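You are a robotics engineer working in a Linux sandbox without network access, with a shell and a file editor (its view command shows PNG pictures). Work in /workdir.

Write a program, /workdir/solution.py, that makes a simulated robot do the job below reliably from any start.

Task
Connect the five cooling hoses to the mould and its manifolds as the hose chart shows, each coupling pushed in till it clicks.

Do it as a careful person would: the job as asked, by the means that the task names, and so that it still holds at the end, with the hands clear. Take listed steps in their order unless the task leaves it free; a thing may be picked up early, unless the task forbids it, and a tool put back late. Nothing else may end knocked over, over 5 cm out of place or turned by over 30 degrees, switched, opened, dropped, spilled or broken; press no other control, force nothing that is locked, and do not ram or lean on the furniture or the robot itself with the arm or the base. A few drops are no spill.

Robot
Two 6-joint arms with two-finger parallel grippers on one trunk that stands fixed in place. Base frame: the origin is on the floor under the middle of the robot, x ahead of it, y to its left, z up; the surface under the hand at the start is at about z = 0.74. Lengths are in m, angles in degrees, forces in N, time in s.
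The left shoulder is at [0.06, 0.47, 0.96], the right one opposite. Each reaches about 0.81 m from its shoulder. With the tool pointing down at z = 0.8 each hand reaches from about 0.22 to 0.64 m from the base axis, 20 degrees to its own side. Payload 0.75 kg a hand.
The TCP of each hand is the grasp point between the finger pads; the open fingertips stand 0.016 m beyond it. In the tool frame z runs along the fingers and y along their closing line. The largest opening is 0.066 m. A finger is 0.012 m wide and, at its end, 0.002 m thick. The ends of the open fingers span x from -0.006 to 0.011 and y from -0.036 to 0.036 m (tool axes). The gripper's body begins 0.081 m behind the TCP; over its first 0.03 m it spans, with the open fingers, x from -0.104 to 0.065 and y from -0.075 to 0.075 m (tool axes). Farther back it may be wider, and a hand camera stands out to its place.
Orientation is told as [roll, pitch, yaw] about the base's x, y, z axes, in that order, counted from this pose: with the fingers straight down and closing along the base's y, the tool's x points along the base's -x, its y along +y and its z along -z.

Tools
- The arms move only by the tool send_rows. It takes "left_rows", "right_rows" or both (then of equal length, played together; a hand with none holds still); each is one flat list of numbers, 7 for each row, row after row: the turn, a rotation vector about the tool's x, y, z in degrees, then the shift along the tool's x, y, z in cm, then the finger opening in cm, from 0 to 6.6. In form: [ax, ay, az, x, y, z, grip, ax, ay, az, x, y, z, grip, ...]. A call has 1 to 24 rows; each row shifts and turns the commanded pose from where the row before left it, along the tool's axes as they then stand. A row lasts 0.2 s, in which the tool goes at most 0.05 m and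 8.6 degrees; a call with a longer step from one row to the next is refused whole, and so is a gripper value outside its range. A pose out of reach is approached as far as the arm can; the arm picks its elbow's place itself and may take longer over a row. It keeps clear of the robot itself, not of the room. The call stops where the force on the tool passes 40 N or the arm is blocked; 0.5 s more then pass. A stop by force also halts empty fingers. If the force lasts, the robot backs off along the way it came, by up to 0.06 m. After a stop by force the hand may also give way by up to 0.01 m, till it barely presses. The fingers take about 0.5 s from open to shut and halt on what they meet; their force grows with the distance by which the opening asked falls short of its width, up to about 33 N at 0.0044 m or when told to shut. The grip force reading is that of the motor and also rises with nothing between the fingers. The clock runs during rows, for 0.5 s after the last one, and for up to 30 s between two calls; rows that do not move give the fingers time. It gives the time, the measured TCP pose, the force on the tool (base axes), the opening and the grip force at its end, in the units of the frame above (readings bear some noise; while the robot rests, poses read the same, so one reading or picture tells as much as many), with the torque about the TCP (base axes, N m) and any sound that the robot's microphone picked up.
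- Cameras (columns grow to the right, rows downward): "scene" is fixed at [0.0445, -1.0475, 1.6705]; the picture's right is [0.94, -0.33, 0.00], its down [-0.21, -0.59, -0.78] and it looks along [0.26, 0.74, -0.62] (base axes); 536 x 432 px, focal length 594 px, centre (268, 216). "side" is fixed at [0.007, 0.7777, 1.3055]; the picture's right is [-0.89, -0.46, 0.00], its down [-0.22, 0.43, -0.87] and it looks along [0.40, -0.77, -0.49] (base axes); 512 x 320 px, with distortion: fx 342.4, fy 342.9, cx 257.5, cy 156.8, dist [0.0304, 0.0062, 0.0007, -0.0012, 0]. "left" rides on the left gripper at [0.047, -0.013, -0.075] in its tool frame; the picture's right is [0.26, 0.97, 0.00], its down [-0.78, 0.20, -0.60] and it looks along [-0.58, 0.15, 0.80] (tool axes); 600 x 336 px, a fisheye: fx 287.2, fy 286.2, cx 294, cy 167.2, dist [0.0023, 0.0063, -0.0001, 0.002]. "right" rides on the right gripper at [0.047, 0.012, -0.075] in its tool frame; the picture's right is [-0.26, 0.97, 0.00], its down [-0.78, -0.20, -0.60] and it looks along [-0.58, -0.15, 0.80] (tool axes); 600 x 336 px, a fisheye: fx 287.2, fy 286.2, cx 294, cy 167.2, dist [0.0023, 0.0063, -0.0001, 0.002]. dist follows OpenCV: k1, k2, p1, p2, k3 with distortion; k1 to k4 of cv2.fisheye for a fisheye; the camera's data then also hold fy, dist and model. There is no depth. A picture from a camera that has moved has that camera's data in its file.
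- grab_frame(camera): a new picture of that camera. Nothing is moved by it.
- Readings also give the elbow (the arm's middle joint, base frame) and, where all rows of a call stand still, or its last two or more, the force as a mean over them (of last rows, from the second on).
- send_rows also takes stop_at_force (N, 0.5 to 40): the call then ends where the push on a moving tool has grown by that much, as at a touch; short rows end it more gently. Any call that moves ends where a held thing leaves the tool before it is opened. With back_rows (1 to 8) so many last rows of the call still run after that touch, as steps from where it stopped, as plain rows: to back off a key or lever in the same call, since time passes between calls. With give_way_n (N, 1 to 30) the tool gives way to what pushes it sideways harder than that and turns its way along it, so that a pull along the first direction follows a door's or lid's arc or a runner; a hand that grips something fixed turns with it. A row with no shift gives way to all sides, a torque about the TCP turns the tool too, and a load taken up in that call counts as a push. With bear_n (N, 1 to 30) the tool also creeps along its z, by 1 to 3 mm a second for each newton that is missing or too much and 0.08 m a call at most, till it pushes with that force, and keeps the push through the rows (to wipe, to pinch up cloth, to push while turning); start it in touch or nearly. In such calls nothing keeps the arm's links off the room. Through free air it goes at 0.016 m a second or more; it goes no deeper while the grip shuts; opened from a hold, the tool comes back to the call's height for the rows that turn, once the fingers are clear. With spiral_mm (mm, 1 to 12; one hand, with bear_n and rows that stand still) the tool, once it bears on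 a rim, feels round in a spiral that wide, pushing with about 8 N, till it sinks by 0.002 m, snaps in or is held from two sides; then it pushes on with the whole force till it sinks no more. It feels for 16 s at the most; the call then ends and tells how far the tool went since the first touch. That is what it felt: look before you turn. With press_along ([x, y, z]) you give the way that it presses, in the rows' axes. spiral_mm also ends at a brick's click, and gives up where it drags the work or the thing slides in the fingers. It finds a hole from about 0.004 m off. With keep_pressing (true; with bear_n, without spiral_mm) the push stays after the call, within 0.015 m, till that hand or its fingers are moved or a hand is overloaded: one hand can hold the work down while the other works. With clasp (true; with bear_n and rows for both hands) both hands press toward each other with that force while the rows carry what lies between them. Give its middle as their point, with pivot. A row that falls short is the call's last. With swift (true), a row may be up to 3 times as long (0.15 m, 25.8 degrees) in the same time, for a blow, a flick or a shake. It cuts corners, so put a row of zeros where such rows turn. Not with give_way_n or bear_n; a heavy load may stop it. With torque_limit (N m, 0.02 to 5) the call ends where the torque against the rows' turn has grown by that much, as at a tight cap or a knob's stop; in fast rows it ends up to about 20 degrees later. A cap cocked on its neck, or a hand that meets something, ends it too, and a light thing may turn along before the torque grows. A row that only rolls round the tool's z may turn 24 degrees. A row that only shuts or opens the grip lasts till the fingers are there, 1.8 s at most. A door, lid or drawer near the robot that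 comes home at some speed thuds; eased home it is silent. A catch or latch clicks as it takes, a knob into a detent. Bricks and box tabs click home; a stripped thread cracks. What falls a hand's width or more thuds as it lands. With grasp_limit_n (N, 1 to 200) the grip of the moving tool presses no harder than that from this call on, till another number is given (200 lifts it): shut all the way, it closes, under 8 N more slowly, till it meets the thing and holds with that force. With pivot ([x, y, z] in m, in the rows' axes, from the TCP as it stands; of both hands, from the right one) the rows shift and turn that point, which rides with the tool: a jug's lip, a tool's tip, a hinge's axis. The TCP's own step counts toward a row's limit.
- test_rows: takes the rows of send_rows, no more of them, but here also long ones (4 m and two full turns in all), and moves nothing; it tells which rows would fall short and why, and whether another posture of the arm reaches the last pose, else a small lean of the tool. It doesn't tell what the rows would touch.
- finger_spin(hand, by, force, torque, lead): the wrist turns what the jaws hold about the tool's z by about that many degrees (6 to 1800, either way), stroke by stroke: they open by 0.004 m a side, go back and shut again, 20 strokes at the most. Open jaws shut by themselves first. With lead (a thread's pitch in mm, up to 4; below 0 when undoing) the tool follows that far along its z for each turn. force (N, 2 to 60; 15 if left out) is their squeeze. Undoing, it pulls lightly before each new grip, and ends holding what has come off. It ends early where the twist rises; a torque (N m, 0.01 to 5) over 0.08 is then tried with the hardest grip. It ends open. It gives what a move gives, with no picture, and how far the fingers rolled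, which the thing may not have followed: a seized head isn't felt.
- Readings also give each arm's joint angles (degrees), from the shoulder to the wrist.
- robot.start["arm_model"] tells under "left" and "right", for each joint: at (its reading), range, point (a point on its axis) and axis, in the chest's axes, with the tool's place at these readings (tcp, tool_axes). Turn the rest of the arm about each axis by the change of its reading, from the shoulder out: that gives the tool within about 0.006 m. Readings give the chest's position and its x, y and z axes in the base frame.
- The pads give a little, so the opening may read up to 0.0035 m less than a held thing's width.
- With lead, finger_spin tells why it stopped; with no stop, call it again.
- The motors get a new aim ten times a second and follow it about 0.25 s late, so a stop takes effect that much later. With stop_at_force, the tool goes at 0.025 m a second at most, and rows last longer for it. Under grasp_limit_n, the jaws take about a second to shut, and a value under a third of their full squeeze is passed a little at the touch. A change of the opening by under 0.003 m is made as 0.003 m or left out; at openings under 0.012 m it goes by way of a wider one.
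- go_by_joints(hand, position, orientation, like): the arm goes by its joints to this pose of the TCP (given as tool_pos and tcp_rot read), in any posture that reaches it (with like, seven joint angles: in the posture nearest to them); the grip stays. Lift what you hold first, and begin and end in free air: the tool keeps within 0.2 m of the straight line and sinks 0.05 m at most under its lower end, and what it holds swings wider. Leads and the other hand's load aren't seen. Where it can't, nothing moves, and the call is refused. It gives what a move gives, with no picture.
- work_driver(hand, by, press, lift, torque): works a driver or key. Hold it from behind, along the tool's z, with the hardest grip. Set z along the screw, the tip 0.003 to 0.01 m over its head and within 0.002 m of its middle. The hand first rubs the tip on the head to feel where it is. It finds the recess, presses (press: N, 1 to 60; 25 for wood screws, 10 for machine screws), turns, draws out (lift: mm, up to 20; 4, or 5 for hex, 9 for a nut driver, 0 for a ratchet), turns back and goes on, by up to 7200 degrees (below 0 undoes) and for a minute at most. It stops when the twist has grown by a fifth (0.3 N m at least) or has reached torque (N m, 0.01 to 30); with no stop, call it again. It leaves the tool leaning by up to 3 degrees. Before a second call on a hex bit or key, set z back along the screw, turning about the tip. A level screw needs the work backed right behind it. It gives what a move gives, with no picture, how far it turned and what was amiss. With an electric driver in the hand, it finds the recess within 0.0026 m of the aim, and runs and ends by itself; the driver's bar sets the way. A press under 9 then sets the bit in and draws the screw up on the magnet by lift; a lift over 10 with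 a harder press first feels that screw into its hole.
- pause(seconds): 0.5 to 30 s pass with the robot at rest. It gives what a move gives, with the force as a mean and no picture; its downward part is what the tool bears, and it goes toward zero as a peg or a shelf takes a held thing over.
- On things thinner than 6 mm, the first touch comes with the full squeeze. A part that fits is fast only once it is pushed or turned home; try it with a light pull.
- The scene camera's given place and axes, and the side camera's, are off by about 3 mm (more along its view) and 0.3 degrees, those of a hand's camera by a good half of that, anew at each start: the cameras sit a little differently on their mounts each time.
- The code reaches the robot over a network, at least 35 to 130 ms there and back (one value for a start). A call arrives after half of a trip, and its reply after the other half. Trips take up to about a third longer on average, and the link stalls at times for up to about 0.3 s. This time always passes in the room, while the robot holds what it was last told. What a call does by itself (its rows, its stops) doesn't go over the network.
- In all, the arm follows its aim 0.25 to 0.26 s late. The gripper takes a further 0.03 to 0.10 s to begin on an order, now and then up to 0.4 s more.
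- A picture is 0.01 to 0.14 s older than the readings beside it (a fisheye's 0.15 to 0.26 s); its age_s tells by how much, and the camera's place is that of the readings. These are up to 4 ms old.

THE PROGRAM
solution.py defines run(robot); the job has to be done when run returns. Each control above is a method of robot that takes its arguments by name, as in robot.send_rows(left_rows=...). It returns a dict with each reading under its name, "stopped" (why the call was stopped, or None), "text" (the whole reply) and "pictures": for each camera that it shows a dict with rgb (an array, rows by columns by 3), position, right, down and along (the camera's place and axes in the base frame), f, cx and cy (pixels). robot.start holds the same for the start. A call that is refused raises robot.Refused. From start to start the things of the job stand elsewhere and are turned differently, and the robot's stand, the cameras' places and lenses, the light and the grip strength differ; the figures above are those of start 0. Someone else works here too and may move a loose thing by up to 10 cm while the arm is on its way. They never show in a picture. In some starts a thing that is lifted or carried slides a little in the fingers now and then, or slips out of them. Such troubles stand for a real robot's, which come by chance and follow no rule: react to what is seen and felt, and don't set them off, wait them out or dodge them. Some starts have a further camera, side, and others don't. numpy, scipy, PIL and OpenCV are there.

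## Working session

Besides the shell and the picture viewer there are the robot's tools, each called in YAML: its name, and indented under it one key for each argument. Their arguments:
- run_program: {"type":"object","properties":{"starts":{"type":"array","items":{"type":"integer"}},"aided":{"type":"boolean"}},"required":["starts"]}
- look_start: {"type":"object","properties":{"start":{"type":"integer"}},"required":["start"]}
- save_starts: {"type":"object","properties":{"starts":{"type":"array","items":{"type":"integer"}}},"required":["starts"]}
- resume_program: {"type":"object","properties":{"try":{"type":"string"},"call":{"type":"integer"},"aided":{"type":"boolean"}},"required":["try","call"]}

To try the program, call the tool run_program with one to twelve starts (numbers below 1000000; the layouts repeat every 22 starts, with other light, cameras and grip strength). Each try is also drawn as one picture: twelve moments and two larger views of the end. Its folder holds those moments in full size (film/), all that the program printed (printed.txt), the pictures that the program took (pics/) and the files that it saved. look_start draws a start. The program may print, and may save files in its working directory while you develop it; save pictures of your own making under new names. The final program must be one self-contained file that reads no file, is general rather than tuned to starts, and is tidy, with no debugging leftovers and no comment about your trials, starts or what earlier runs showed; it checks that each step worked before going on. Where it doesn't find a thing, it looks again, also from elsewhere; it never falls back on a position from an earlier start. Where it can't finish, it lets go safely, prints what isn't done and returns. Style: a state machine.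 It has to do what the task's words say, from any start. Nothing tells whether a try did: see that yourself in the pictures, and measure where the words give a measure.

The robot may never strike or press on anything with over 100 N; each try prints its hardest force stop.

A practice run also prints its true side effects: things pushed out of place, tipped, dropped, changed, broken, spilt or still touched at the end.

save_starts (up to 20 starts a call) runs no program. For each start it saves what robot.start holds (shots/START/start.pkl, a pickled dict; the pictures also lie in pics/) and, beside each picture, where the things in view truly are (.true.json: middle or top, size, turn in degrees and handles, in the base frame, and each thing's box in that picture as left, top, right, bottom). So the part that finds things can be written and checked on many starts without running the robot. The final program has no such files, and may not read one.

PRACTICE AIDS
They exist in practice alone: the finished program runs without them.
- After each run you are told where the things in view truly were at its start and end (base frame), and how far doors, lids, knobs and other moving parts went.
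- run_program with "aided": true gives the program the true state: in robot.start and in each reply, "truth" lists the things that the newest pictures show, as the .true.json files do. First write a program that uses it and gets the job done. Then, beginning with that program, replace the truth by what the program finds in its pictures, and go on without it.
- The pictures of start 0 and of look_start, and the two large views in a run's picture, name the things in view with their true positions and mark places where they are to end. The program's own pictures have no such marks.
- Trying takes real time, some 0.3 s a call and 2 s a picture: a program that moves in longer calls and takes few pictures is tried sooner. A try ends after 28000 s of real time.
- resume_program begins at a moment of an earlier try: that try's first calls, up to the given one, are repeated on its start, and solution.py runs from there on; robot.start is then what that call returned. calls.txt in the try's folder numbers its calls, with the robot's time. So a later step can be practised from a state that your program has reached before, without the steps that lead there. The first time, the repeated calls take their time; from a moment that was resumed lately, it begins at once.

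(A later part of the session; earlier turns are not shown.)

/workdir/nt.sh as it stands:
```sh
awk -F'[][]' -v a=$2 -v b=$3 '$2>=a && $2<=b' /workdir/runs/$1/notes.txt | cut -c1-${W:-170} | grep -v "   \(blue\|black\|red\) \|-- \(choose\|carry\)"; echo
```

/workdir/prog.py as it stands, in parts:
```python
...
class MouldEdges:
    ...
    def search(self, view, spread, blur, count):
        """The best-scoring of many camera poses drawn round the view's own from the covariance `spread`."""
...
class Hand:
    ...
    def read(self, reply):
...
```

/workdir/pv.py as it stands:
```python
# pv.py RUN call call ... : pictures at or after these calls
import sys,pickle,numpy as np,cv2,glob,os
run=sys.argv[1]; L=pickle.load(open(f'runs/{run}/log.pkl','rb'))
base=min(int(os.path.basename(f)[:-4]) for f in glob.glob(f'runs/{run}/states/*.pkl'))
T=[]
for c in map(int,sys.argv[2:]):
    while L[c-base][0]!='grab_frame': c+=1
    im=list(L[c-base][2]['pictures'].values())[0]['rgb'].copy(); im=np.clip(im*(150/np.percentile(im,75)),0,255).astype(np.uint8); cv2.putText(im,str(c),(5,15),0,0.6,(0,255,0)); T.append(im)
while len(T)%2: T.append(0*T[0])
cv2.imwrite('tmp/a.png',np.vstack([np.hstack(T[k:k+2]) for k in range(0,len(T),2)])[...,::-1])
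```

run_program:
  starts: [132,133,135,137,138,141,143,146]

```text
start 132: the program ran to its end; ended at 881 s after 657 calls; force stops 1, the hardest at 40 N; side effects: none; picture: runs/034_start132/film.png
truly, at the start (base frame, m): blue hose middle [0.402, 0.433, 0.745]; blue coupling middle [0.528, 0.422, 0.748], turned -123.0 degrees; blue coupling middle [0.463, 0.322, 0.748], turned -123.0 degrees; blue hose middle [0.323, 0.094, 0.745]; blue coupling middle [0.439, 0.144, 0.748], turned -95.0 degrees; blue coupling middle [0.428, 0.025, 0.748], turned -95.0 degrees; black hose middle [0.297, 0.005, 0.748]; black coupling middle [0.414, 0.054, 0.748], turned -93.0 degrees; black coupling middle [0.404, -0.058, 0.748], turned -93.0 degrees; red hose middle [0.319, -0.171, 0.745]; red coupling middle [0.437, -0.126, 0.748], turned -97.0 degrees; red coupling middle [0.421, -0.245, 0.748], turned -97.0 degrees; red hose middle [0.372, -0.422, 0.745]; red coupling middle [0.474, -0.347, 0.748], turned -82.0 degrees; red coupling middle [0.49, -0.466, 0.748], turned -82.0 degrees
truly, at the end (base frame, m): blue hose middle [0.405, 0.187, 0.772]; blue coupling middle [0.513, 0.262, 0.79], turned -90.0 degrees; blue coupling middle [0.513, 0.113, 0.79], turned -91.0 degrees; blue hose middle [0.409, 0.121, 0.769]; blue coupling middle [0.513, 0.215, 0.79], turned -90.0 degrees; blue coupling middle [0.513, 0.023, 0.79], turned -92.0 degrees; black hose middle [0.405, 0.001, 0.769]; black coupling middle [0.513, 0.067, 0.79], turned -90.0 degrees; black coupling middle [0.513, -0.068, 0.789], turned -89.0 degrees; red hose middle [0.409, -0.119, 0.771]; red coupling middle [0.513, -0.022, 0.79], turned -90.0 degrees; red coupling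 middle [0.513, -0.215, 0.789], turned -90.0 degrees; red hose middle [0.405, -0.187, 0.772]; red coupling middle [0.513, -0.113, 0.79], turned -90.0 degrees; red coupling middle [0.513, -0.262, 0.789], turned -90.0 degrees
[447] Setback: TEST drop aim
[564] Setback: TEST drop carry 0.16
[657] All five hoses are connected.
real 639 s

start 133: the program ran to its end; ended at 994 s after 723 calls; force stops 1, the hardest at 40 N; side effects: none; picture: runs/034_start133/film.png
truly, at the start (base frame, m): blue hose middle [0.266, 0.319, 0.747]; blue coupling middle [0.383, 0.334, 0.748], turned -115.0 degrees; blue coupling middle [0.358, 0.234, 0.749], turned -105.0 degrees; blue hose middle [0.369, 0.228, 0.745]; blue coupling middle [0.481, 0.288, 0.748], turned -88.0 degrees; blue coupling middle [0.481, 0.169, 0.748], turned -92.0 degrees; black hose middle [0.344, 0.054, 0.746]; black coupling middle [0.471, 0.113, 0.748], turned -114.0 degrees; black coupling middle [0.421, 0.003, 0.748], turned -114.0 degrees; red hose middle [0.257, -0.054, 0.748]; red coupling middle [0.347, 0.037, 0.749], turned -70.0 degrees; red coupling middle [0.377, -0.072, 0.748], turned -70.0 degrees; red hose middle [0.402, -0.301, 0.745]; red coupling middle [0.528, -0.316, 0.748], turned -125.0 degrees; red coupling middle [0.458, -0.414, 0.748], turned -125.0 degrees
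truly, at the end (base frame, m): blue hose middle [0.409, 0.167, 0.772]; blue coupling middle [0.513, 0.265, 0.79], turned -90.0 degrees; blue coupling middle [0.513, 0.073, 0.79], turned -90.0 degrees; blue hose middle [0.404, 0.238, 0.774]; blue coupling middle [0.513, 0.312, 0.789], turned -90.0 degrees; blue coupling middle [0.513, 0.163, 0.79], turned -90.0 degrees; black hose middle [0.423, 0.008, 0.769]; black coupling middle [0.513, 0.118, 0.79], turned -90.0 degrees; black coupling middle [0.513, -0.018, 0.79], turned -89.0 degrees; red hose middle [0.404, -0.14, 0.773]; red coupling middle [0.513, -0.063, 0.79], turned -90.0 degrees; red coupling middle [0.513, -0.212, 0.789], turned -89.0 degrees; red hose middle [0.409, -0.069, 0.773]; red coupling middle [0.513, 0.027, 0.79], turned -89.0 degrees; red coupling middle [0.513, -0.165, 0.79], turned -89.0 degrees
[270] Setback: the coupling is no longer where it lay
[375] Setback: TEST drop aim
[661] Setback: TEST drop carry 0.62
[723] All five hoses are connected.
real 699 s

start 135: the program ran to its end; ended at 1336 s after 952 calls; force stops 0; side effects: none; picture: runs/034_start135/film.png
truly, at the start (base frame, m): blue hose middle [0.458, 0.494, 0.745]; blue coupling middle [0.579, 0.529, 0.748], turned -102.0 degrees; blue coupling middle [0.554, 0.412, 0.748], turned -102.0 degrees; blue hose middle [0.314, 0.288, 0.745]; blue coupling middle [0.44, 0.278, 0.748], turned -123.0 degrees; blue coupling middle [0.375, 0.177, 0.748], turned -123.0 degrees; black hose middle [0.351, 0.057, 0.745]; black coupling middle [0.464, 0.115, 0.748], turned -91.0 degrees; black coupling middle [0.461, -0.004, 0.748], turned -91.0 degrees; red hose middle [0.296, -0.033, 0.748]; red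 coupling middle [0.399, 0.04, 0.748], turned -79.0 degrees; red coupling middle [0.414, -0.071, 0.748], turned -80.0 degrees; red hose middle [0.322, -0.234, 0.745]; red coupling middle [0.448, -0.248, 0.748], turned -124.0 degrees; red coupling middle [0.381, -0.347, 0.748], turned -124.0 degrees
truly, at the end (base frame, m): blue hose middle [0.405, 0.237, 0.774]; blue coupling middle [0.513, 0.312, 0.79], turned -91.0 degrees; blue coupling middle [0.513, 0.162, 0.79], turned -90.0 degrees; blue hose middle [0.409, 0.169, 0.772]; blue coupling middle [0.513, 0.265, 0.79], turned -90.0 degrees; blue coupling middle [0.513, 0.073, 0.79], turned -90.0 degrees; black hose middle [0.406, 0.049, 0.766]; black coupling middle [0.513, 0.117, 0.79], turned -90.0 degrees; black coupling middle [0.513, -0.018, 0.79], turned -89.0 degrees; red hose middle [0.409, -0.068, 0.772]; red coupling middle [0.513, 0.027, 0.79], turned -90.0 degrees; red coupling middle [0.513, -0.165, 0.79], turned -90.0 degrees; red hose middle [0.404, -0.137, 0.777]; red coupling middle [0.513, -0.062, 0.79], turned -90.0 degrees; red coupling middle [0.513, -0.212, 0.79], turned -90.0 degrees
[122] Setback: TEST drop carry 0.91
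[159] Setback: TEST drop carry 0.36
[196] Setback: TEST drop carry 0.42
[290] Setback: TEST drop carry 0.50
[626] Setback: TEST drop carry 0.83
[651] Setback: TEST drop carry 0.19
[725] Setback: TEST drop carry 0.11
[745] Setback: the coupling is no longer where it lay
[799] Setback: TEST drop carry 0.87
[822] Setback: TEST drop carry 0.34
[844] Setback: TEST drop carry 0.35
[952] All five hoses are connected.
real 867 s

start 137: the program ran to its end; ended at 1156 s after 856 calls; force stops 2, the hardest at 40 N; side effects: none; picture: runs/034_start137/film.png
truly, at the start (base frame, m): blue hose middle [0.271, 0.231, 0.745]; blue coupling middle [0.385, 0.27, 0.748], turned -100.0 degrees; blue coupling middle [0.379, 0.176, 0.748], turned -88.0 degrees; blue hose middle [0.301, 0.021, 0.745]; blue coupling middle [0.416, 0.072, 0.748], turned -94.0 degrees; blue coupling middle [0.409, -0.045, 0.748], turned -93.0 degrees; black hose middle [0.351, 0.1, 0.748]; black coupling middle [0.483, 0.12, 0.748], turned -104.0 degrees; black coupling middle [0.429, 0.007, 0.748], turned -109.0 degrees; red hose middle [0.316, -0.218, 0.745]; red coupling middle [0.418, -0.143, 0.748], turned -82.0 degrees; red coupling middle [0.435, -0.262, 0.748], turned -82.0 degrees; red hose middle [0.371, -0.438, 0.745]; red coupling middle [0.489, -0.391, 0.748], turned -97.0 degrees; red coupling middle [0.475, -0.51, 0.748], turned -97.0 degrees
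truly, at the end (base frame, m): blue hose middle [0.405, 0.137, 0.77]; blue coupling middle [0.513, 0.212, 0.79], turned -90.0 degrees; blue coupling middle [0.513, 0.063, 0.79], turned -90.0 degrees; blue hose middle [0.408, 0.069, 0.775]; blue coupling middle [0.513, 0.165, 0.79], turned -90.0 degrees; blue coupling middle [0.513, -0.027, 0.79], turned -90.0 degrees; black hose middle [0.404, -0.051, 0.773]; black coupling middle [0.513, 0.018, 0.79], turned -90.0 degrees; black coupling middle [0.513, -0.117, 0.79], turned -90.0 degrees; red hose middle [0.409, -0.168, 0.771]; red coupling middle [0.513, -0.072, 0.79], turned -90.0 degrees; red coupling middle [0.513, -0.265, 0.79], turned -90.0 degrees; red hose middle [0.405, -0.237, 0.772]; red coupling middle [0.513, -0.162, 0.79], turned -90.0 degrees; red coupling middle [0.513, -0.312, 0.79], turned -89.0 degrees
[47] Setback: TEST drop carry 0.20
[71] Setback: the coupling is no longer where it lay
[285] Setback: TEST drop carry 0.61
[320] Setback: TEST drop carry 0.55
[466] Setback: TEST drop carry 0.71
[497] Setback: TEST drop carry 0.48
[632] Setback: the coupling is no longer where it lay
[713] Setback: TEST drop carry 0.37
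[856] All five hoses are connected.
real 812 s

start 138: the program ran to its end; ended at 1527 s after 1098 calls; force stops 2, the hardest at 40 N; side effects: none; picture: runs/034_start138/film.png
truly, at the start (base frame, m): blue hose middle [0.466, 0.471, 0.745]; blue coupling middle [0.59, 0.497, 0.748], turned -107.0 degrees; blue coupling middle [0.556, 0.382, 0.748], turned -107.0 degrees; blue hose middle [0.354, 0.141, 0.745]; blue coupling middle [0.468, 0.195, 0.748], turned -92.0 degrees; blue coupling middle [0.463, 0.075, 0.748], turned -94.0 degrees; black hose middle [0.35, 0.107, 0.748]; black coupling middle [0.472, 0.12, 0.748], turned -114.0 degrees; black coupling middle [0.432, 0.007, 0.748], turned -114.0 degrees; red hose middle [0.342, -0.075, 0.745]; red coupling middle [0.467, -0.055, 0.748], turned -109.0 degrees; red coupling middle [0.427, -0.168, 0.748], turned -109.0 degrees; red hose middle [0.44, -0.304, 0.745]; red coupling middle [0.566, -0.304, 0.748], turned -118.0 degrees; red coupling middle [0.509, -0.41, 0.748], turned -118.0 degrees
truly, at the end (base frame, m): blue hose middle [0.405, 0.238, 0.773]; blue coupling middle [0.513, 0.312, 0.79], turned -90.0 degrees; blue coupling middle [0.513, 0.163, 0.79], turned -90.0 degrees; blue hose middle [0.409, 0.169, 0.77]; blue coupling middle [0.513, 0.265, 0.79], turned -90.0 degrees; blue coupling middle [0.513, 0.073, 0.79], turned -91.0 degrees; black hose middle [0.404, 0.049, 0.772]; black coupling middle [0.513, 0.118, 0.79], turned -90.0 degrees; black coupling middle [0.513, -0.018, 0.79], turned -89.0 degrees; red hose middle [0.405, -0.136, 0.77]; red coupling middle [0.513, -0.062, 0.79], turned -90.0 degrees; red coupling middle [0.513, -0.212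, 0.789], turned -90.0 degrees; red hose middle [0.408, -0.068, 0.776]; red coupling middle [0.513, 0.028, 0.79], turned -90.0 degrees; red coupling middle [0.513, -0.165, 0.79], turned -90.0 degrees
[320] Setback: TEST drop carry 0.25
[352] Setback: the coupling is no longer where it lay
[460] Setback: TEST drop carry 0.61
[559] Setback: TEST drop carry 0.13
[589] Setback: TEST drop carry 0.61
[619] Setback: TEST drop carry 0.80
[763] Setback: TEST drop carry 0.28
[878] Setback: TEST drop carry 0.45
[904] Setback: TEST drop carry 0.91
[1012] Setback: the coupling is no longer where it lay
[1032] Setback: the coupling is no longer where it lay
[1098] All five hoses are connected.
real 999 s

start 141: the program ran to its end; ended at 1073 s after 807 calls; force stops 0; side effects: none; picture: runs/034_start141/film.png
truly, at the start (base frame, m): blue hose middle [0.359, 0.441, 0.745]; blue coupling middle [0.484, 0.456, 0.748], turned -112.0 degrees; blue coupling middle [0.44, 0.345, 0.748], turned -112.0 degrees; blue hose middle [0.313, 0.255, 0.745]; blue coupling middle [0.431, 0.3, 0.748], turned -98.0 degrees; blue coupling middle [0.415, 0.181, 0.748], turned -98.0 degrees; black hose middle [0.327, 0.05, 0.745]; black coupling middle [0.432, 0.12, 0.748], turned -85.0 degrees; black coupling middle [0.443, 0.0, 0.748], turned -85.0 degrees; red hose middle [0.349, -0.083, 0.745]; red coupling middle [0.471, -0.05, 0.748], turned -103.0 degrees; red coupling middle [0.443, -0.167, 0.748], turned -103.0 degrees; red hose middle [0.358, -0.332, 0.745]; red coupling middle [0.477, -0.288, 0.748], turned -98.0 degrees; red coupling middle [0.46, -0.407, 0.748], turned -98.0 degrees
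truly, at the end (base frame, m): blue hose middle [0.404, 0.237, 0.775]; blue coupling middle [0.513, 0.312, 0.79], turned -90.0 degrees; blue coupling middle [0.513, 0.162, 0.79], turned -90.0 degrees; blue hose middle [0.409, 0.169, 0.773]; blue coupling middle [0.513, 0.265, 0.79], turned -90.0 degrees; blue coupling middle [0.513, 0.073, 0.79], turned -90.0 degrees; black hose middle [0.405, 0.05, 0.766]; black coupling middle [0.512, 0.118, 0.789], turned -90.0 degrees; black coupling middle [0.513, -0.017, 0.789], turned -91.0 degrees; red hose middle [0.405, -0.14, 0.769]; red coupling middle [0.513, -0.063, 0.79], turned -88.0 degrees; red coupling middle [0.513, -0.212, 0.79], turned -90.0 degrees; red hose middle [0.408, -0.068, 0.775]; red coupling middle [0.513, 0.028, 0.79], turned -90.0 degrees; red coupling middle [0.513, -0.165, 0.79], turned -90.0 degrees
[216] Setback: TEST drop aim
[251] Setback: TEST drop carry 0.29
[287] Setback: TEST drop aim
[330] Setback: TEST drop carry 0.58
[477] Setback: TEST drop aim
[566] Setback: TEST drop carry 0.24
[692] Setback: TEST drop carry 0.85
[807] All five hoses are connected.
real 746 s

start 143: the program ran to its end; ended at 901 s after 653 calls; force stops 0; side effects: none; picture: runs/034_start143/film.png
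truly, at the start (base frame, m): blue hose middle [0.371, 0.423, 0.745]; blue coupling middle [0.448, 0.521, 0.748], turned -65.0 degrees; blue coupling middle [0.498, 0.412, 0.748], turned -65.0 degrees; blue hose middle [0.305, 0.248, 0.745]; blue coupling middle [0.379, 0.35, 0.748], turned -64.0 degrees; blue coupling middle [0.431, 0.242, 0.748], turned -64.0 degrees; black hose middle [0.329, 0.117, 0.745]; black coupling middle [0.449, 0.159, 0.748], turned -99.0 degrees; black coupling middle [0.43, 0.04, 0.748], turned -99.0 degrees; red hose middle [0.298, -0.066, 0.745]; red coupling middle [0.417, -0.022, 0.748], turned -98.0 degrees; red coupling middle [0.4, -0.141, 0.748], turned -98.0 degrees; red hose middle [0.371, -0.331, 0.745]; red coupling middle [0.437, -0.223, 0.748], turned -60.0 degrees; red coupling middle [0.498, -0.327, 0.748], turned -60.0 degrees
truly, at the end (base frame, m): blue hose middle [0.405, 0.29, 0.773]; blue coupling middle [0.513, 0.362, 0.79], turned -91.0 degrees; blue coupling middle [0.513, 0.213, 0.79], turned -90.0 degrees; blue hose middle [0.409, 0.218, 0.773]; blue coupling middle [0.513, 0.315, 0.79], turned -90.0 degrees; blue coupling middle [0.513, 0.122, 0.79], turned -90.0 degrees; black hose middle [0.405, 0.1, 0.767]; black coupling middle [0.513, 0.168, 0.79], turned -90.0 degrees; black coupling middle [0.513, 0.032, 0.789], turned -90.0 degrees; red hose middle [0.409, -0.019, 0.773]; red coupling middle [0.513, 0.077, 0.79], turned -90.0 degrees; red coupling middle [0.513, -0.115, 0.79], turned -90.0 degrees; red hose middle [0.404, -0.086, 0.775]; red coupling middle [0.513, -0.012, 0.79], turned -90.0 degrees; red coupling middle [0.513, -0.162, 0.79], turned -90.0 degrees
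[37] Setback: the coupling is no longer where it lay
[459] Setback: TEST drop carry 0.88
[546] Setback: TEST drop carry 0.51
[653] All five hoses are connected.
real 637 s

start 146: the program ran to its end; ended at 1257 s after 916 calls; force stops 1, the hardest at 40 N; side effects: none; picture: runs/034_start146/film.png
truly, at the start (base frame, m): blue hose middle [0.37, 0.478, 0.745]; blue coupling middle [0.491, 0.516, 0.748], turned -101.0 degrees; blue coupling middle [0.468, 0.398, 0.748], turned -101.0 degrees; blue hose middle [0.27, 0.11, 0.748]; blue coupling middle [0.372, 0.178, 0.748], turned -83.0 degrees; blue coupling middle [0.389, 0.069, 0.748], turned -84.0 degrees; black hose middle [0.327, 0.057, 0.745]; black coupling middle [0.442, 0.109, 0.748], turned -94.0 degrees; black coupling middle [0.434, -0.01, 0.748], turned -94.0 degrees; red hose middle [0.342, -0.132, 0.745]; red coupling middle [0.454, -0.075, 0.748], turned -91.0 degrees; red coupling middle [0.452, -0.195, 0.748], turned -91.0 degrees; red hose middle [0.248, -0.18, 0.748]; red coupling middle [0.37, -0.143, 0.748], turned -99.0 degrees; red coupling middle [0.345, -0.261, 0.748], turned -103.0 degrees
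truly, at the end (base frame, m): blue hose middle [0.404, 0.238, 0.773]; blue coupling middle [0.513, 0.312, 0.79], turned -90.0 degrees; blue coupling middle [0.513, 0.163, 0.789], turned -91.0 degrees; blue hose middle [0.408, 0.169, 0.772]; blue coupling middle [0.513, 0.265, 0.79], turned -90.0 degrees; blue coupling middle [0.513, 0.073, 0.79], turned -91.0 degrees; black hose middle [0.405, 0.05, 0.768]; black coupling middle [0.513, 0.117, 0.79], turned -90.0 degrees; black coupling middle [0.513, -0.018, 0.79], turned -89.0 degrees; red hose middle [0.406, -0.139, 0.769]; red coupling middle [0.513, -0.063, 0.79], turned -89.0 degrees; red coupling middle [0.513, -0.212, 0.79], turned -90.0 degrees; red hose middle [0.408, -0.068, 0.775]; red coupling middle [0.513, 0.027, 0.79], turned -89.0 degrees; red coupling middle [0.513, -0.165, 0.79], turned -90.0 degrees
[44] Setback: TEST drop carry 0.20
[142] Setback: the coupling did not click
[234] Setback: TEST drop carry 0.47
[257] Setback: the coupling is no longer where it lay
[645] Setback: TEST drop carry 0.26
[681] Setback: TEST drop carry 0.87
[916] All five hoses are connected.
real 854 s
```

```bash
cd /workdir; for f in runs/034*/notes.txt; do echo $f; grep -B8 "no longer" $f | grep "TEST shift\|seen\|no longer" | cut -c1-110; done; W=150 ./nt.sh 034_start146 60 145 | grep -v "tip"
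```

```text
runs/034_start132/notes.txt
runs/034_start133/notes.txt
[268] TEST shift [-21.  -10.9   0. ]
[270]   seen [1.  1.6 0.1] 5 0.13 95
[270] PRINT Setback: the coupling is no longer where it lay
runs/034_start135/notes.txt
[745]   seen [0. 0. 0.] 0 0.10 0
[745] PRINT Setback: the coupling is no longer where it lay
runs/034_start137/notes.txt
[69] TEST shift [ -4.2 -11.3   0. ]
[71]   seen [ 6.3  7.3 -0.1] 11 0.67 111
[71] PRINT Setback: the coupling is no longer where it lay
[632]   seen [ 0.5 -2.4  0.1] 5 0.24 0
[632] PRINT Setback: the coupling is no longer where it lay
runs/034_start138/notes.txt
[350] TEST shift [-16.7  37.4   0. ]
[352]   seen [0. 0. 0.] 0 0.10 49
[352] PRINT Setback: the coupling is no longer where it lay
[1012]   seen [ 4.1 -6.8  0.2] 18 0.49 53
[1012] PRINT Setback: the coupling is no longer where it lay
[1032]   seen [0.7 0.5 0.1] 2 0.10 56
[1032] PRINT Setback: the coupling is no longer where it lay
runs/034_start141/notes.txt
runs/034_start143/notes.txt
[34] TEST shift [ -9.9 -20.1   0. ]
[37]   seen [0. 0. 0.] 0 0.10 49
[37] PRINT Setback: the coupling is no longer where it lay
runs/034_start146/notes.txt
[254] TEST shift [ -1.3 -15.9   0. ]
[257]   seen [ 4.4  7.6 -0. ] 7 0.41 0
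[257] PRINT Setback: the coupling is no longer where it lay
[64] loose red(-191,-311,9|-13|0.96) red(-165,-193,9|-8|0.95) red(-84,-245,9|-1|0.91) red(-82,-125,9|-1|0.88) bla(-102,-60,7|-3|0.88) blu(-164,128,9|6
[64] plan 4.00 red(-84,-245)>D blu(-146,18)>3 bla(-102,-60)>5 bla(-93,63)>2 blu(-164,128)>B blu(-69,347)>1 blu(-47,464)>A red(-165,-193)>4 red(-191,-3
[64] move right red [ -84.1 -244.7    8. ] D {'lean': 17, 'roll': 0, 'place': -0.006, 'opening': 0.034} roll 0 cost 0.10 None
[64] -- approach
[66]   seen [ 1.3 -0.1 -0.1] 43 0.99 76
[67] -- pick
[68]   seen [-0.3  0.1  0.3] 40 0.81 55
[69]   down [-3.7 -0.7 10.7] [-3.5 -2.7  3.7]
[70]   down [-2.6 -0.   3. ] [-3.7 -4.4  4.6]
[71]   down [-1.8 -0.6 -0.6] [-7.  -6.2  3.5]
[72]   shut 0.0146 [-1.2 -0.2 -0.8]
[72]   taken [-3.9  0.  11.8] [-0.961 -0.     0.276]
[73] -- aim
[74]   held [-4.3  0.  11.6] [-0.963  0.003  0.27 ] 21.4 
[78]   held [-8.1  0.  16.1] [-0.98  -0.001  0.198] 17.0 SLID
[81]   held [-7.5 -0.2 16.5] [-0.974 -0.004  0.228] 16.4 
[84] -- push
[85]   press 4/0.0 [ 5.1 -8.2  0.7] [-9.4 -4.3  2.4]   b0.0 [-1.1  1.9]
[86]   press 2/0.0 [ 5.4 -8.2 -1.1] [-4.4 -0.6  2.2]   b0.0 [0.2 1.1]
[87]   press 0/0.0 [ 4.7 -9.  -1. ] [-2.6 -1.7 -0.2]   b0.0 [0.1 0.6]
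[88]   press -6/-0.0 [-2.   0.4 -2. ] [ 6.5  3.5 -5.2]   b0.0 [ 0.8 -0.1]
[89]   press 0/0.0 [-0.9  0.5  0.7] [-8.2 -5.4  0.9]   b0.0 [ 0.1 -0.2]
[90] -- aim
[91]   held [-6.3 -0.2 14.7] [-0.972 -0.011  0.236] 19.7 
[94]   held [-7.  -0.2 15.2] [-0.978 -0.008  0.208] 17.4 
[97]   held [-7.2 -0.2 15.9] [-0.973 -0.011  0.23 ] 16.9 
[100] -- push
[101]   press 4/0.0 [ 4.9 -2.6  1. ] [-13.2  -6.5   1.7]   b0.0 [-0.1  0.3]
[102]   press 8/0.0 [ 4.8 -2.7  0.6] [-16.3  -4.7   1. ]   b0.0 [ 0.4 -0.2]
[103]   press 12/0.0 [ 5.  -2.8  0.5] [-16.1  -0.9   5.5]   b0.0 [ 0.2 -0.2]
[104]   press 16/0.0 [ 5.1 -3.2  0.4] [-22.7  -2.8   4. ]   b0.0 [ 0.1 -0.2]
[105]   press 18/0.0 [ 5.1 -3.4  0.2] [-24.9  -3.1   0.6]   b0.0 [ 0.1 -0.3]
[106]   press 20/0.0 [ 5.2 -3.3  0.2] [-24.2   0.8   2.5]   b0.0 [-0.  -0.3]
[107]   press 10/0.0 [ 5.2 -3.3  0.1] [-18.3  -3.2   3.6]   b0.0 [-0.3 -0.2]
[108]   press 0/0.0 [ 5.2 -3.  -0.5] [ 3.9  4.  -2. ]   b0.0 [-0.3  0.2]
[109]   press -6/-0.0 [-2.5  5.2 -2.6] [ 9.1  6.5 -2.9]   b0.0 [ 1.2 -0.3]
[110]   press 0/0.0 [-0.9  4.6 -2.3] [ 5.4  5.  -1.8]   b0.0 [-0.5  0.2]
[111] -- aim
[112]   held [-5.5 -0.2 13.5] [-0.977 -0.004  0.214] 21.5 
[115]   held [-7.  -0.2 15.1] [-0.979 -0.014  0.205] 16.0 
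[118]   held [-6.9 -0.2 15.3] [-0.978 -0.016  0.209] 14.9 
[121] -- push
[122]   press 4/0.0 [ 4.2 -2.9  0.6] [-10.4  -4.2   0.7]   b0.0 [-0.8 -0. ]
[123]   press 8/0.0 [ 4.4 -3.   0.5] [-17.2  -5.2   2.3]   b0.0 [-0.3 -0.2]
[124]   press 12/0.0 [ 4.5 -3.1  0.4] [-22.6  -5.7   3.9]   b0.0 [-0.3 -0.2]
[125]   press 14/0.0 [ 4.4 -3.   0.3] [-17.8   0.7   3.3]   b0.0 [-0.2 -0.3]
[126]   press 18/0.0 [ 4.5 -2.9  0.1] [-24.2  -1.8   3. ]   b0.0 [ 0.  -0.3]
[127]   press 20/0.0 [ 6.3 -3.1  0.4] [-17.5   3.8   1.5]   b0.0 [-0.4  0.1]
[128]   press 22/0.0 [ 6.5 -3.2  0.1] [-26.2  -1.9   0.3]   b0.0 [0.5 0.1]
[129]   press 24/0.0 [ 6.7 -3.4  0.2] [-23.9   2.5  -0.1]   b0.0 [0.3 0.1]
[130]   press 26/0.0 [ 7.7 -3.6  0.3] [-28.6   0.3  -0.5]   b0.0 [0.3 0.2]
[131]   press 26/0.0 [ 9.  -3.6  0.9] [-27.7   0.2  -1.2]   b0.4 [0.1 0.4]
[132]   press 27/0.0 [ 9.4 -3.5  0.8] [-37.9  -4.8   0.7]   b0.8 [0.1 0.4]
[133]   press 27/0.0 [ 9.8 -3.7  0.8] [-26.2   2.3   2.7]   b1.2 [-0.2  0.5]
[134]   press 28/0.0 [ 9.9 -3.8  0.6] [-35.2  -4.2   4. ]   b1.6 [-0.2  0.5]
[135]   press 28/0.0 [16.9 -2.7  2.4] [-25.    1.9   0.9]   b2.0 [-0.5  1.9]
[136]   press 28/0.0 [18.8 -2.6  2.7] [-25.9   0.    2.6]   b2.4 [-0.5  2.2]
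[137]   press 13/0.0 [18.8 -7.5 -1.7] [-20.9  -4.3   2.9]   b0.0 [ 0.1 -1. ]
[138]   press 0/0.0 [18.7 -7.1 -3. ] [ 6.1  4.3 -1.8]   b0.0 [-0.1 -0.6]
[139]   press -6/-0.0 [ 8.3  3.6 -7.8] [11.7  7.4 -4.9]   b0.0 [ 1.6 -0.5]
[140]   press -10/-0.0 [ -9.6  20.6 -13.4] [10.2  7.1 -5.2]   b0.0 [ 1.6 -0.5]
[141]   press 0/0.0 [ -6.8  18.9 -12.5] [ 4.1  2.8 -1.5]   b0.0 [-0.6  0.6]
[142] PRINT Setback: the coupling did not click
[142] -- recover
[142] -- lay_down
[144]   held [ 7.5 -0.2 15.6] [-0.989 -0.009  0.145] 20.8 SLID
[145] -- let_go
```

```bash
cd /workdir; W=150 ./nt.sh 034_start146 72 85; cat t18.py | head -30; rm -f tmp/a.png; python3 pv.py 034_start146 74 78 81 112
```

```text
[72]   shut 0.0146 [-1.2 -0.2 -0.8]
[72]   taken [-3.9  0.  11.8] [-0.961 -0.     0.276]
[73] -- aim
[74]   held [-4.3  0.  11.6] [-0.963  0.003  0.27 ] 21.4 
[75]   tip [-25.   -1.6  -5.6] [ 1.     0.001 -0.011]
[76]   tip [-23.   -1.    1.1] [ 1.    -0.003 -0.007]
[77]   tip [-14.7  -1.3   0.7]
[78]   held [-8.1  0.  16.1] [-0.98  -0.001  0.198] 17.0 SLID
[79]   tip [-9.6 -1.3 -0.2]
[80]   tip [-5.8  0.2  0.2]
[81]   held [-7.5 -0.2 16.5] [-0.974 -0.004  0.228] 16.4 
[82]   tip [-2.8  0.2  0. ]
[83]   tip [-1.5 -0.7  0.6]
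[84]   tip [0.6 0.6 1.6]
[84] -- push
[85]   press 4/0.0 [ 5.1 -8.2  0.7] [-9.4 -4.3  2.4]   b0.0 [-1.1  1.9]

import sys,glob,re
for item in sys.argv[1:]:
    st,port=item.split(':'); run=sorted(glob.glob('runs/0[12][09]_start'+st))[-1]
    L=open(run+'/notes.txt').read().splitlines(); cur=None; print('==',item)
    for i,l in enumerate(L):
        m=re.search(r'move \w+ \w+ \[.*?\] (\w) ',l)
        if m: cur=m.group(1)
        if 'snap' in l and cur==port: print('\n'.join(x[:110] for x in L[i-2:i+5]))
```

View /workdir/tmp/a.png

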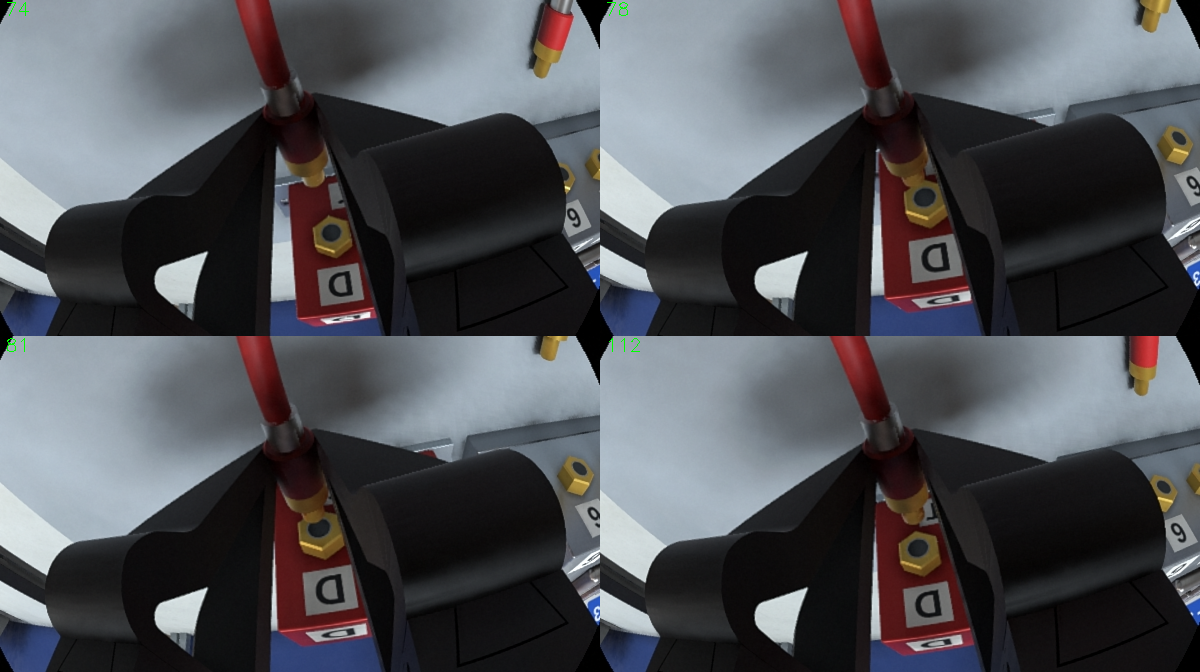

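```bash
cd /workdir; cat > t20.py <<'E'
import glob,re,sys,numpy as np,collections
np.set_printoptions(precision=1,suppress=True)
N=collections.Counter(); D=collections.defaultdict(list)
for f in sorted(sum((glob.glob('runs/%s*/notes.txt'%r) for r in sys.argv[1:]),[])):
    seq=[];port=None;first=True
    L=open(f).read().splitlines()
    for i,l in enumerate(L):
        m=re.search(r'move \w+ (\w+) \[.*?\] (\w) ',l)
        if m: col,port=m.groups(); seq=[]; first=True
        m=re.search(r'\[(\d+)\]   (taken|held) \[(.*?)\] \[(.*?)\] ?([\d.]*) ?(SLID)?',l)
        if m: seq.append((int(m[1]),np.array(m[3].split(),float),np.array(m[4].split(),float),m[5],m[6]))
        if '-- push' in l and first and len(seq)>=4:
            first=False; j=i+1
            while '--' not in L[j][:10]: j+=1
            ok='let_go' in L[j]
            d=seq[-1][1]-seq[1][1]; N[port,ok]+=1; D[port].append(d)
            if np.linalg.norm(d)>2.0 or not ok or any(s[4] for s in seq): print(f[5:-10],port,'OK ' if ok else 'BAD',' | '.join('%d %s %.0f %s%s'%(s[0],s[1][[0,2]],np.degrees(np.arcsin(s[2][2])),s[3],'S' if s[4] else '') for s in seq))
print(sorted(N.items()))
for p in sorted(D): print(p,np.mean(D[p],0),np.std(D[p],0))
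E
python3 t20.py 025 031 034
```

```text
025_start67 6 OK  100 [ 2.8 11.2] 16  | 102 [3.3 7.6] 21 19.8S | 106 [3.2 8. ] 21 20.8 | 109 [3.2 7.7] 20 19.4
025_start67 3 OK  216 [-0.5 15.2] 30  | 218 [ 0.2 11.2] 34 26.2S | 221 [ 0.4 10.9] 35 26.2 | 224 [-0.2 11.7] 34 27.3
025_start67 C OK  569 [-1.9 12.4] 17  | 571 [-2.1 11.8] 21 19.4 | 574 [-0.9  9.9] 22 17.5S | 577 [-1.4 10.6] 21 19.1
025_start68 5 BAD 1188 [-5.7 11.4] 8  | 1190 [-6.1 11.3] 8 19.0 | 1194 [-5.5 10.5] 8 14.2 | 1197 [-5.8 10.7] 8 13.7 | 1202 [-5.5 10.3] 8 13.6 | 1205 [-5.6 10.5] 8 12.4
025_start78 6 OK  428 [-3.4 11.3] 8  | 430 [-3.2  7.7] 9 19.5S | 433 [-3.6  8.4] 9 18.2 | 436 [-3.5  8.1] 9 17.2
025_start79 C BAD 539 [-1.1 14.2] 25  | 541 [-1.4 13.2] 24 14.0 | 544 [-0.9 12.8] 25 14.9 | 547 [-1.2 12.6] 25 16.8 | 551 [-1.2 12.8] 25 15.8 | 554 [-1.3 13.6] 25 17.5 | 558 [-1.5 13. ] 24 14.5 | 561 [-1.3 13.1] 25 14.7 | 565 [-1.4 12.6] 24 12.0 | 568 [-1.2 12.6] 24 11.8 | 572 [-1.3 12.9] 25 11.2 | 575 [-1.6 13.6] 25 10.4
025_start80 4 OK  532 [-1.3 15.9] 26  | 534 [-0.3 13.8] 27 23.7 | 539 [ 1.5 10.9] 31 25.2S | 542 [ 1.6 10.7] 31 25.6
025_start81 B BAD 355 [-2.2 13.2] 17  | 357 [-2.7 12.8] 16 22.4 | 360 [-2.2 12. ] 16 20.5 | 363 [-2.7 12.7] 16 20.6
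025_start85 C BAD 536 [-0.8 14.1] 25  | 538 [-1.1 13.6] 25 9.7 | 543 [-0.9 12.4] 24 12.7 | 546 [-1.5 13.5] 24 11.2
025_start89 3 OK  214 [-0.8 16.4] 31  | 216 [2.4 9.3] 36 25.4S | 219 [2.1 9.9] 35 23.9 | 222 [ 1.7 10.1] 35 25.4
025_start94 4 BAD 586 [-1.3 13.3] 17  | 588 [-2.2 11.9] 17 21.1 | 591 [-2.  11.7] 17 18.2 | 594 [-2.1 11.7] 17 17.9
025_start94 4 OK  645 [-4.7 13.7] 16  | 647 [-2.1  9.4] 22 19.2S | 651 [-3.  10.6] 22 22.0 | 654 [-3.2 10.6] 22 21.9
031_start112 5 OK  310 [-1.1 14.3] 25  | 312 [-1.5 13.6] 24 24.0 | 316 [-2.5 15. ] 19 25.6S | 319 [-2.3 14.8] 19 23.4
031_start112 4 BAD 377 [-3.  14.5] 24  | 379 [-2.7 14. ] 24 25.2 | 383 [-2.4 13.7] 24 23.9 | 386 [-3.3 14.9] 20 25.0S
031_start113 3 BAD 350 [-1.5 12.5] 17  | 352 [-1.7 11.7] 16 26.3 | 355 [-1.7 11.7] 16 24.9 | 358 [-2.  12.1] 16 24.2
031_start114 5 OK  435 [-3.3 14.8] 25  | 437 [-0.8 10.6] 32 22.3S | 441 [-1.1 11.2] 31 21.9 | 444 [-1.1 10.8] 31 21.6
031_start117 6 BAD 480 [-4.  13.2] 16  | 482 [-4.  12.1] 16 20.9 | 485 [-3.9 12.1] 16 21.6 | 488 [-3.7 11.8] 16 21.1
031_start120 1 OK  288 [-2.6 10.8] 8  | 290 [-4.1 11.1] 2 25.7S | 294 [-2.9  9.4] 2 22.6 | 297 [-3.5 10.1] 1 19.5
031_start120 A OK  354 [-5.4 12.4] 15  | 357 [-7.4 11.1] -2 28.6S | 360 [-7.4 11.3] -1 26.2 | 363 [-6.9 10.5] -2 24.0
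031_start120 6 BAD 522 [-2.1 12. ] 16  | 524 [-3.6 11.4] 16 22.5 | 527 [-3.6 11.7] 16 19.9 | 530 [-3.7 11.6] 16 20.0
031_start127 5 BAD 374 [-2.1 12.7] 17  | 376 [-1.8 12.4] 16 27.1 | 380 [-1.8 12.4] 17 23.1 | 383 [-1.8 12.5] 17 24.9
031_start130 2 OK  439 [-2.3 13.3] 25  | 441 [-2.1 12.5] 31 22.5S | 444 [-1.8 12. ] 31 23.5 | 447 [-1.9 12.1] 31 24.1
031_start131 3 OK  447 [-1.1 13.2] 25  | 449 [-1.  12.4] 21 27.2S | 452 [-1.7 13.5] 20 25.8 | 455 [-1.6 13.3] 20 25.0
034_start132 4 BAD 586 [-0.3 13.3] 32  | 588 [-0.4 14.2] 30 27.3 | 591 [-0.3 14. ] 30 26.2 | 594 [-0.3 14. ] 30 27.1
034_start133 6 OK  104 [ 3.1 11.5] 16  | 106 [2.8 8.9] 19 22.7S | 110 [3.2 8.4] 20 20.9 | 113 [3.  8.6] 20 19.6
034_start135 4 OK  916 [-1.  15.3] 31  | 918 [2.7 9.3] 41 25.0S | 921 [2.7 9.5] 41 25.2 | 924 [2.8 9.4] 42 25.8
034_start137 2 BAD 735 [-1.9 13.3] 26  | 737 [-0.9 12.7] 25 25.0 | 740 [-1.3 13.4] 25 23.6 | 743 [-1.2 13.1] 25 24.7
034_start138 1 OK  394 [-1.7 15.2] 25  | 397 [-1.5 15.2] 25 22.9 | 401 [-2.  15.9] 22 25.4S | 404 [-1.8 15.7] 22 24.9
034_start138 5 BAD 646 [-0.4 14.3] 30  | 648 [-0.5 14. ] 30 23.6 | 652 [-0.8 14.5] 30 21.7 | 655 [-1.  14.6] 29 22.3 | 659 [-0.9 14.6] 30 22.3 | 662 [-0.7 14.2] 29 22.2
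034_start138 4 OK  1059 [-0.5 14.3] 25  | 1061 [ 0.6 12.4] 32 24.8S | 1064 [ 0.9 12. ] 32 27.4 | 1067 [ 0.7 12.1] 32 27.4
034_start143 4 OK  485 [-2.1 11.8] 9  | 487 [-4.3 10.2] 21 20.7S | 490 [-3.9  9.2] 22 23.3 | 493 [-4.5 10.1] 21 23.4
034_start146 D BAD 72 [-3.9 11.8] 16  | 74 [-4.3 11.6] 16 21.4 | 78 [-8.1 16.1] 11 17.0S | 81 [-7.5 16.5] 13 16.4
034_start146 3 OK  288 [ 1.5 11.9] 16  | 290 [3.3 8.3] 23 26.0S | 294 [2.8 8.9] 23 25.0 | 297 [2.7 9. ] 22 26.4
034_start146 4 BAD 506 [-2.2 14.2] 25  | 508 [-1.8 12. ] 28 24.1 | 512 [-1.6 11.6] 28 25.4 | 515 [-2.3 12.6] 28 24.8
[(('1', True), 32), (('2', False), 1), (('2', True), 31), (('3', False), 1), (('3', True), 31), (('4', False), 4), (('4', True), 29), (('5', False), 3), (('5', True), 29), (('6', False), 2), (('6', True), 30), (('A', True), 32), (('B', False), 1), (('B', True), 31), (('C', False), 2), (('C', True), 32), (('D', False), 1), (('D', True), 32)]
1 [-0.1  0.   0.1] [0.3 0.1 0.4]
2 [-0.2  0.   0.3] [0.3 0.1 0.4]
3 [-0.3  0.   0.4] [0.3 0.1 0.5]
4 [-0.1 -0.   0.2] [0.5 0.1 0.7]
5 [-0.2 -0.   0.2] [0.3 0.1 0.5]
6 [-0.2 -0.   0.2] [0.3 0.1 0.5]
A [ 0.1  0.  -0.2] [0.3 0.1 0.4]
B [-0.2 -0.   0.2] [0.2 0.1 0.3]
C [ 0.   0.  -0.2] [0.3 0.1 0.5]
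D [-0.2 -0.   0.2] [0.6 0.1 0.9]
```

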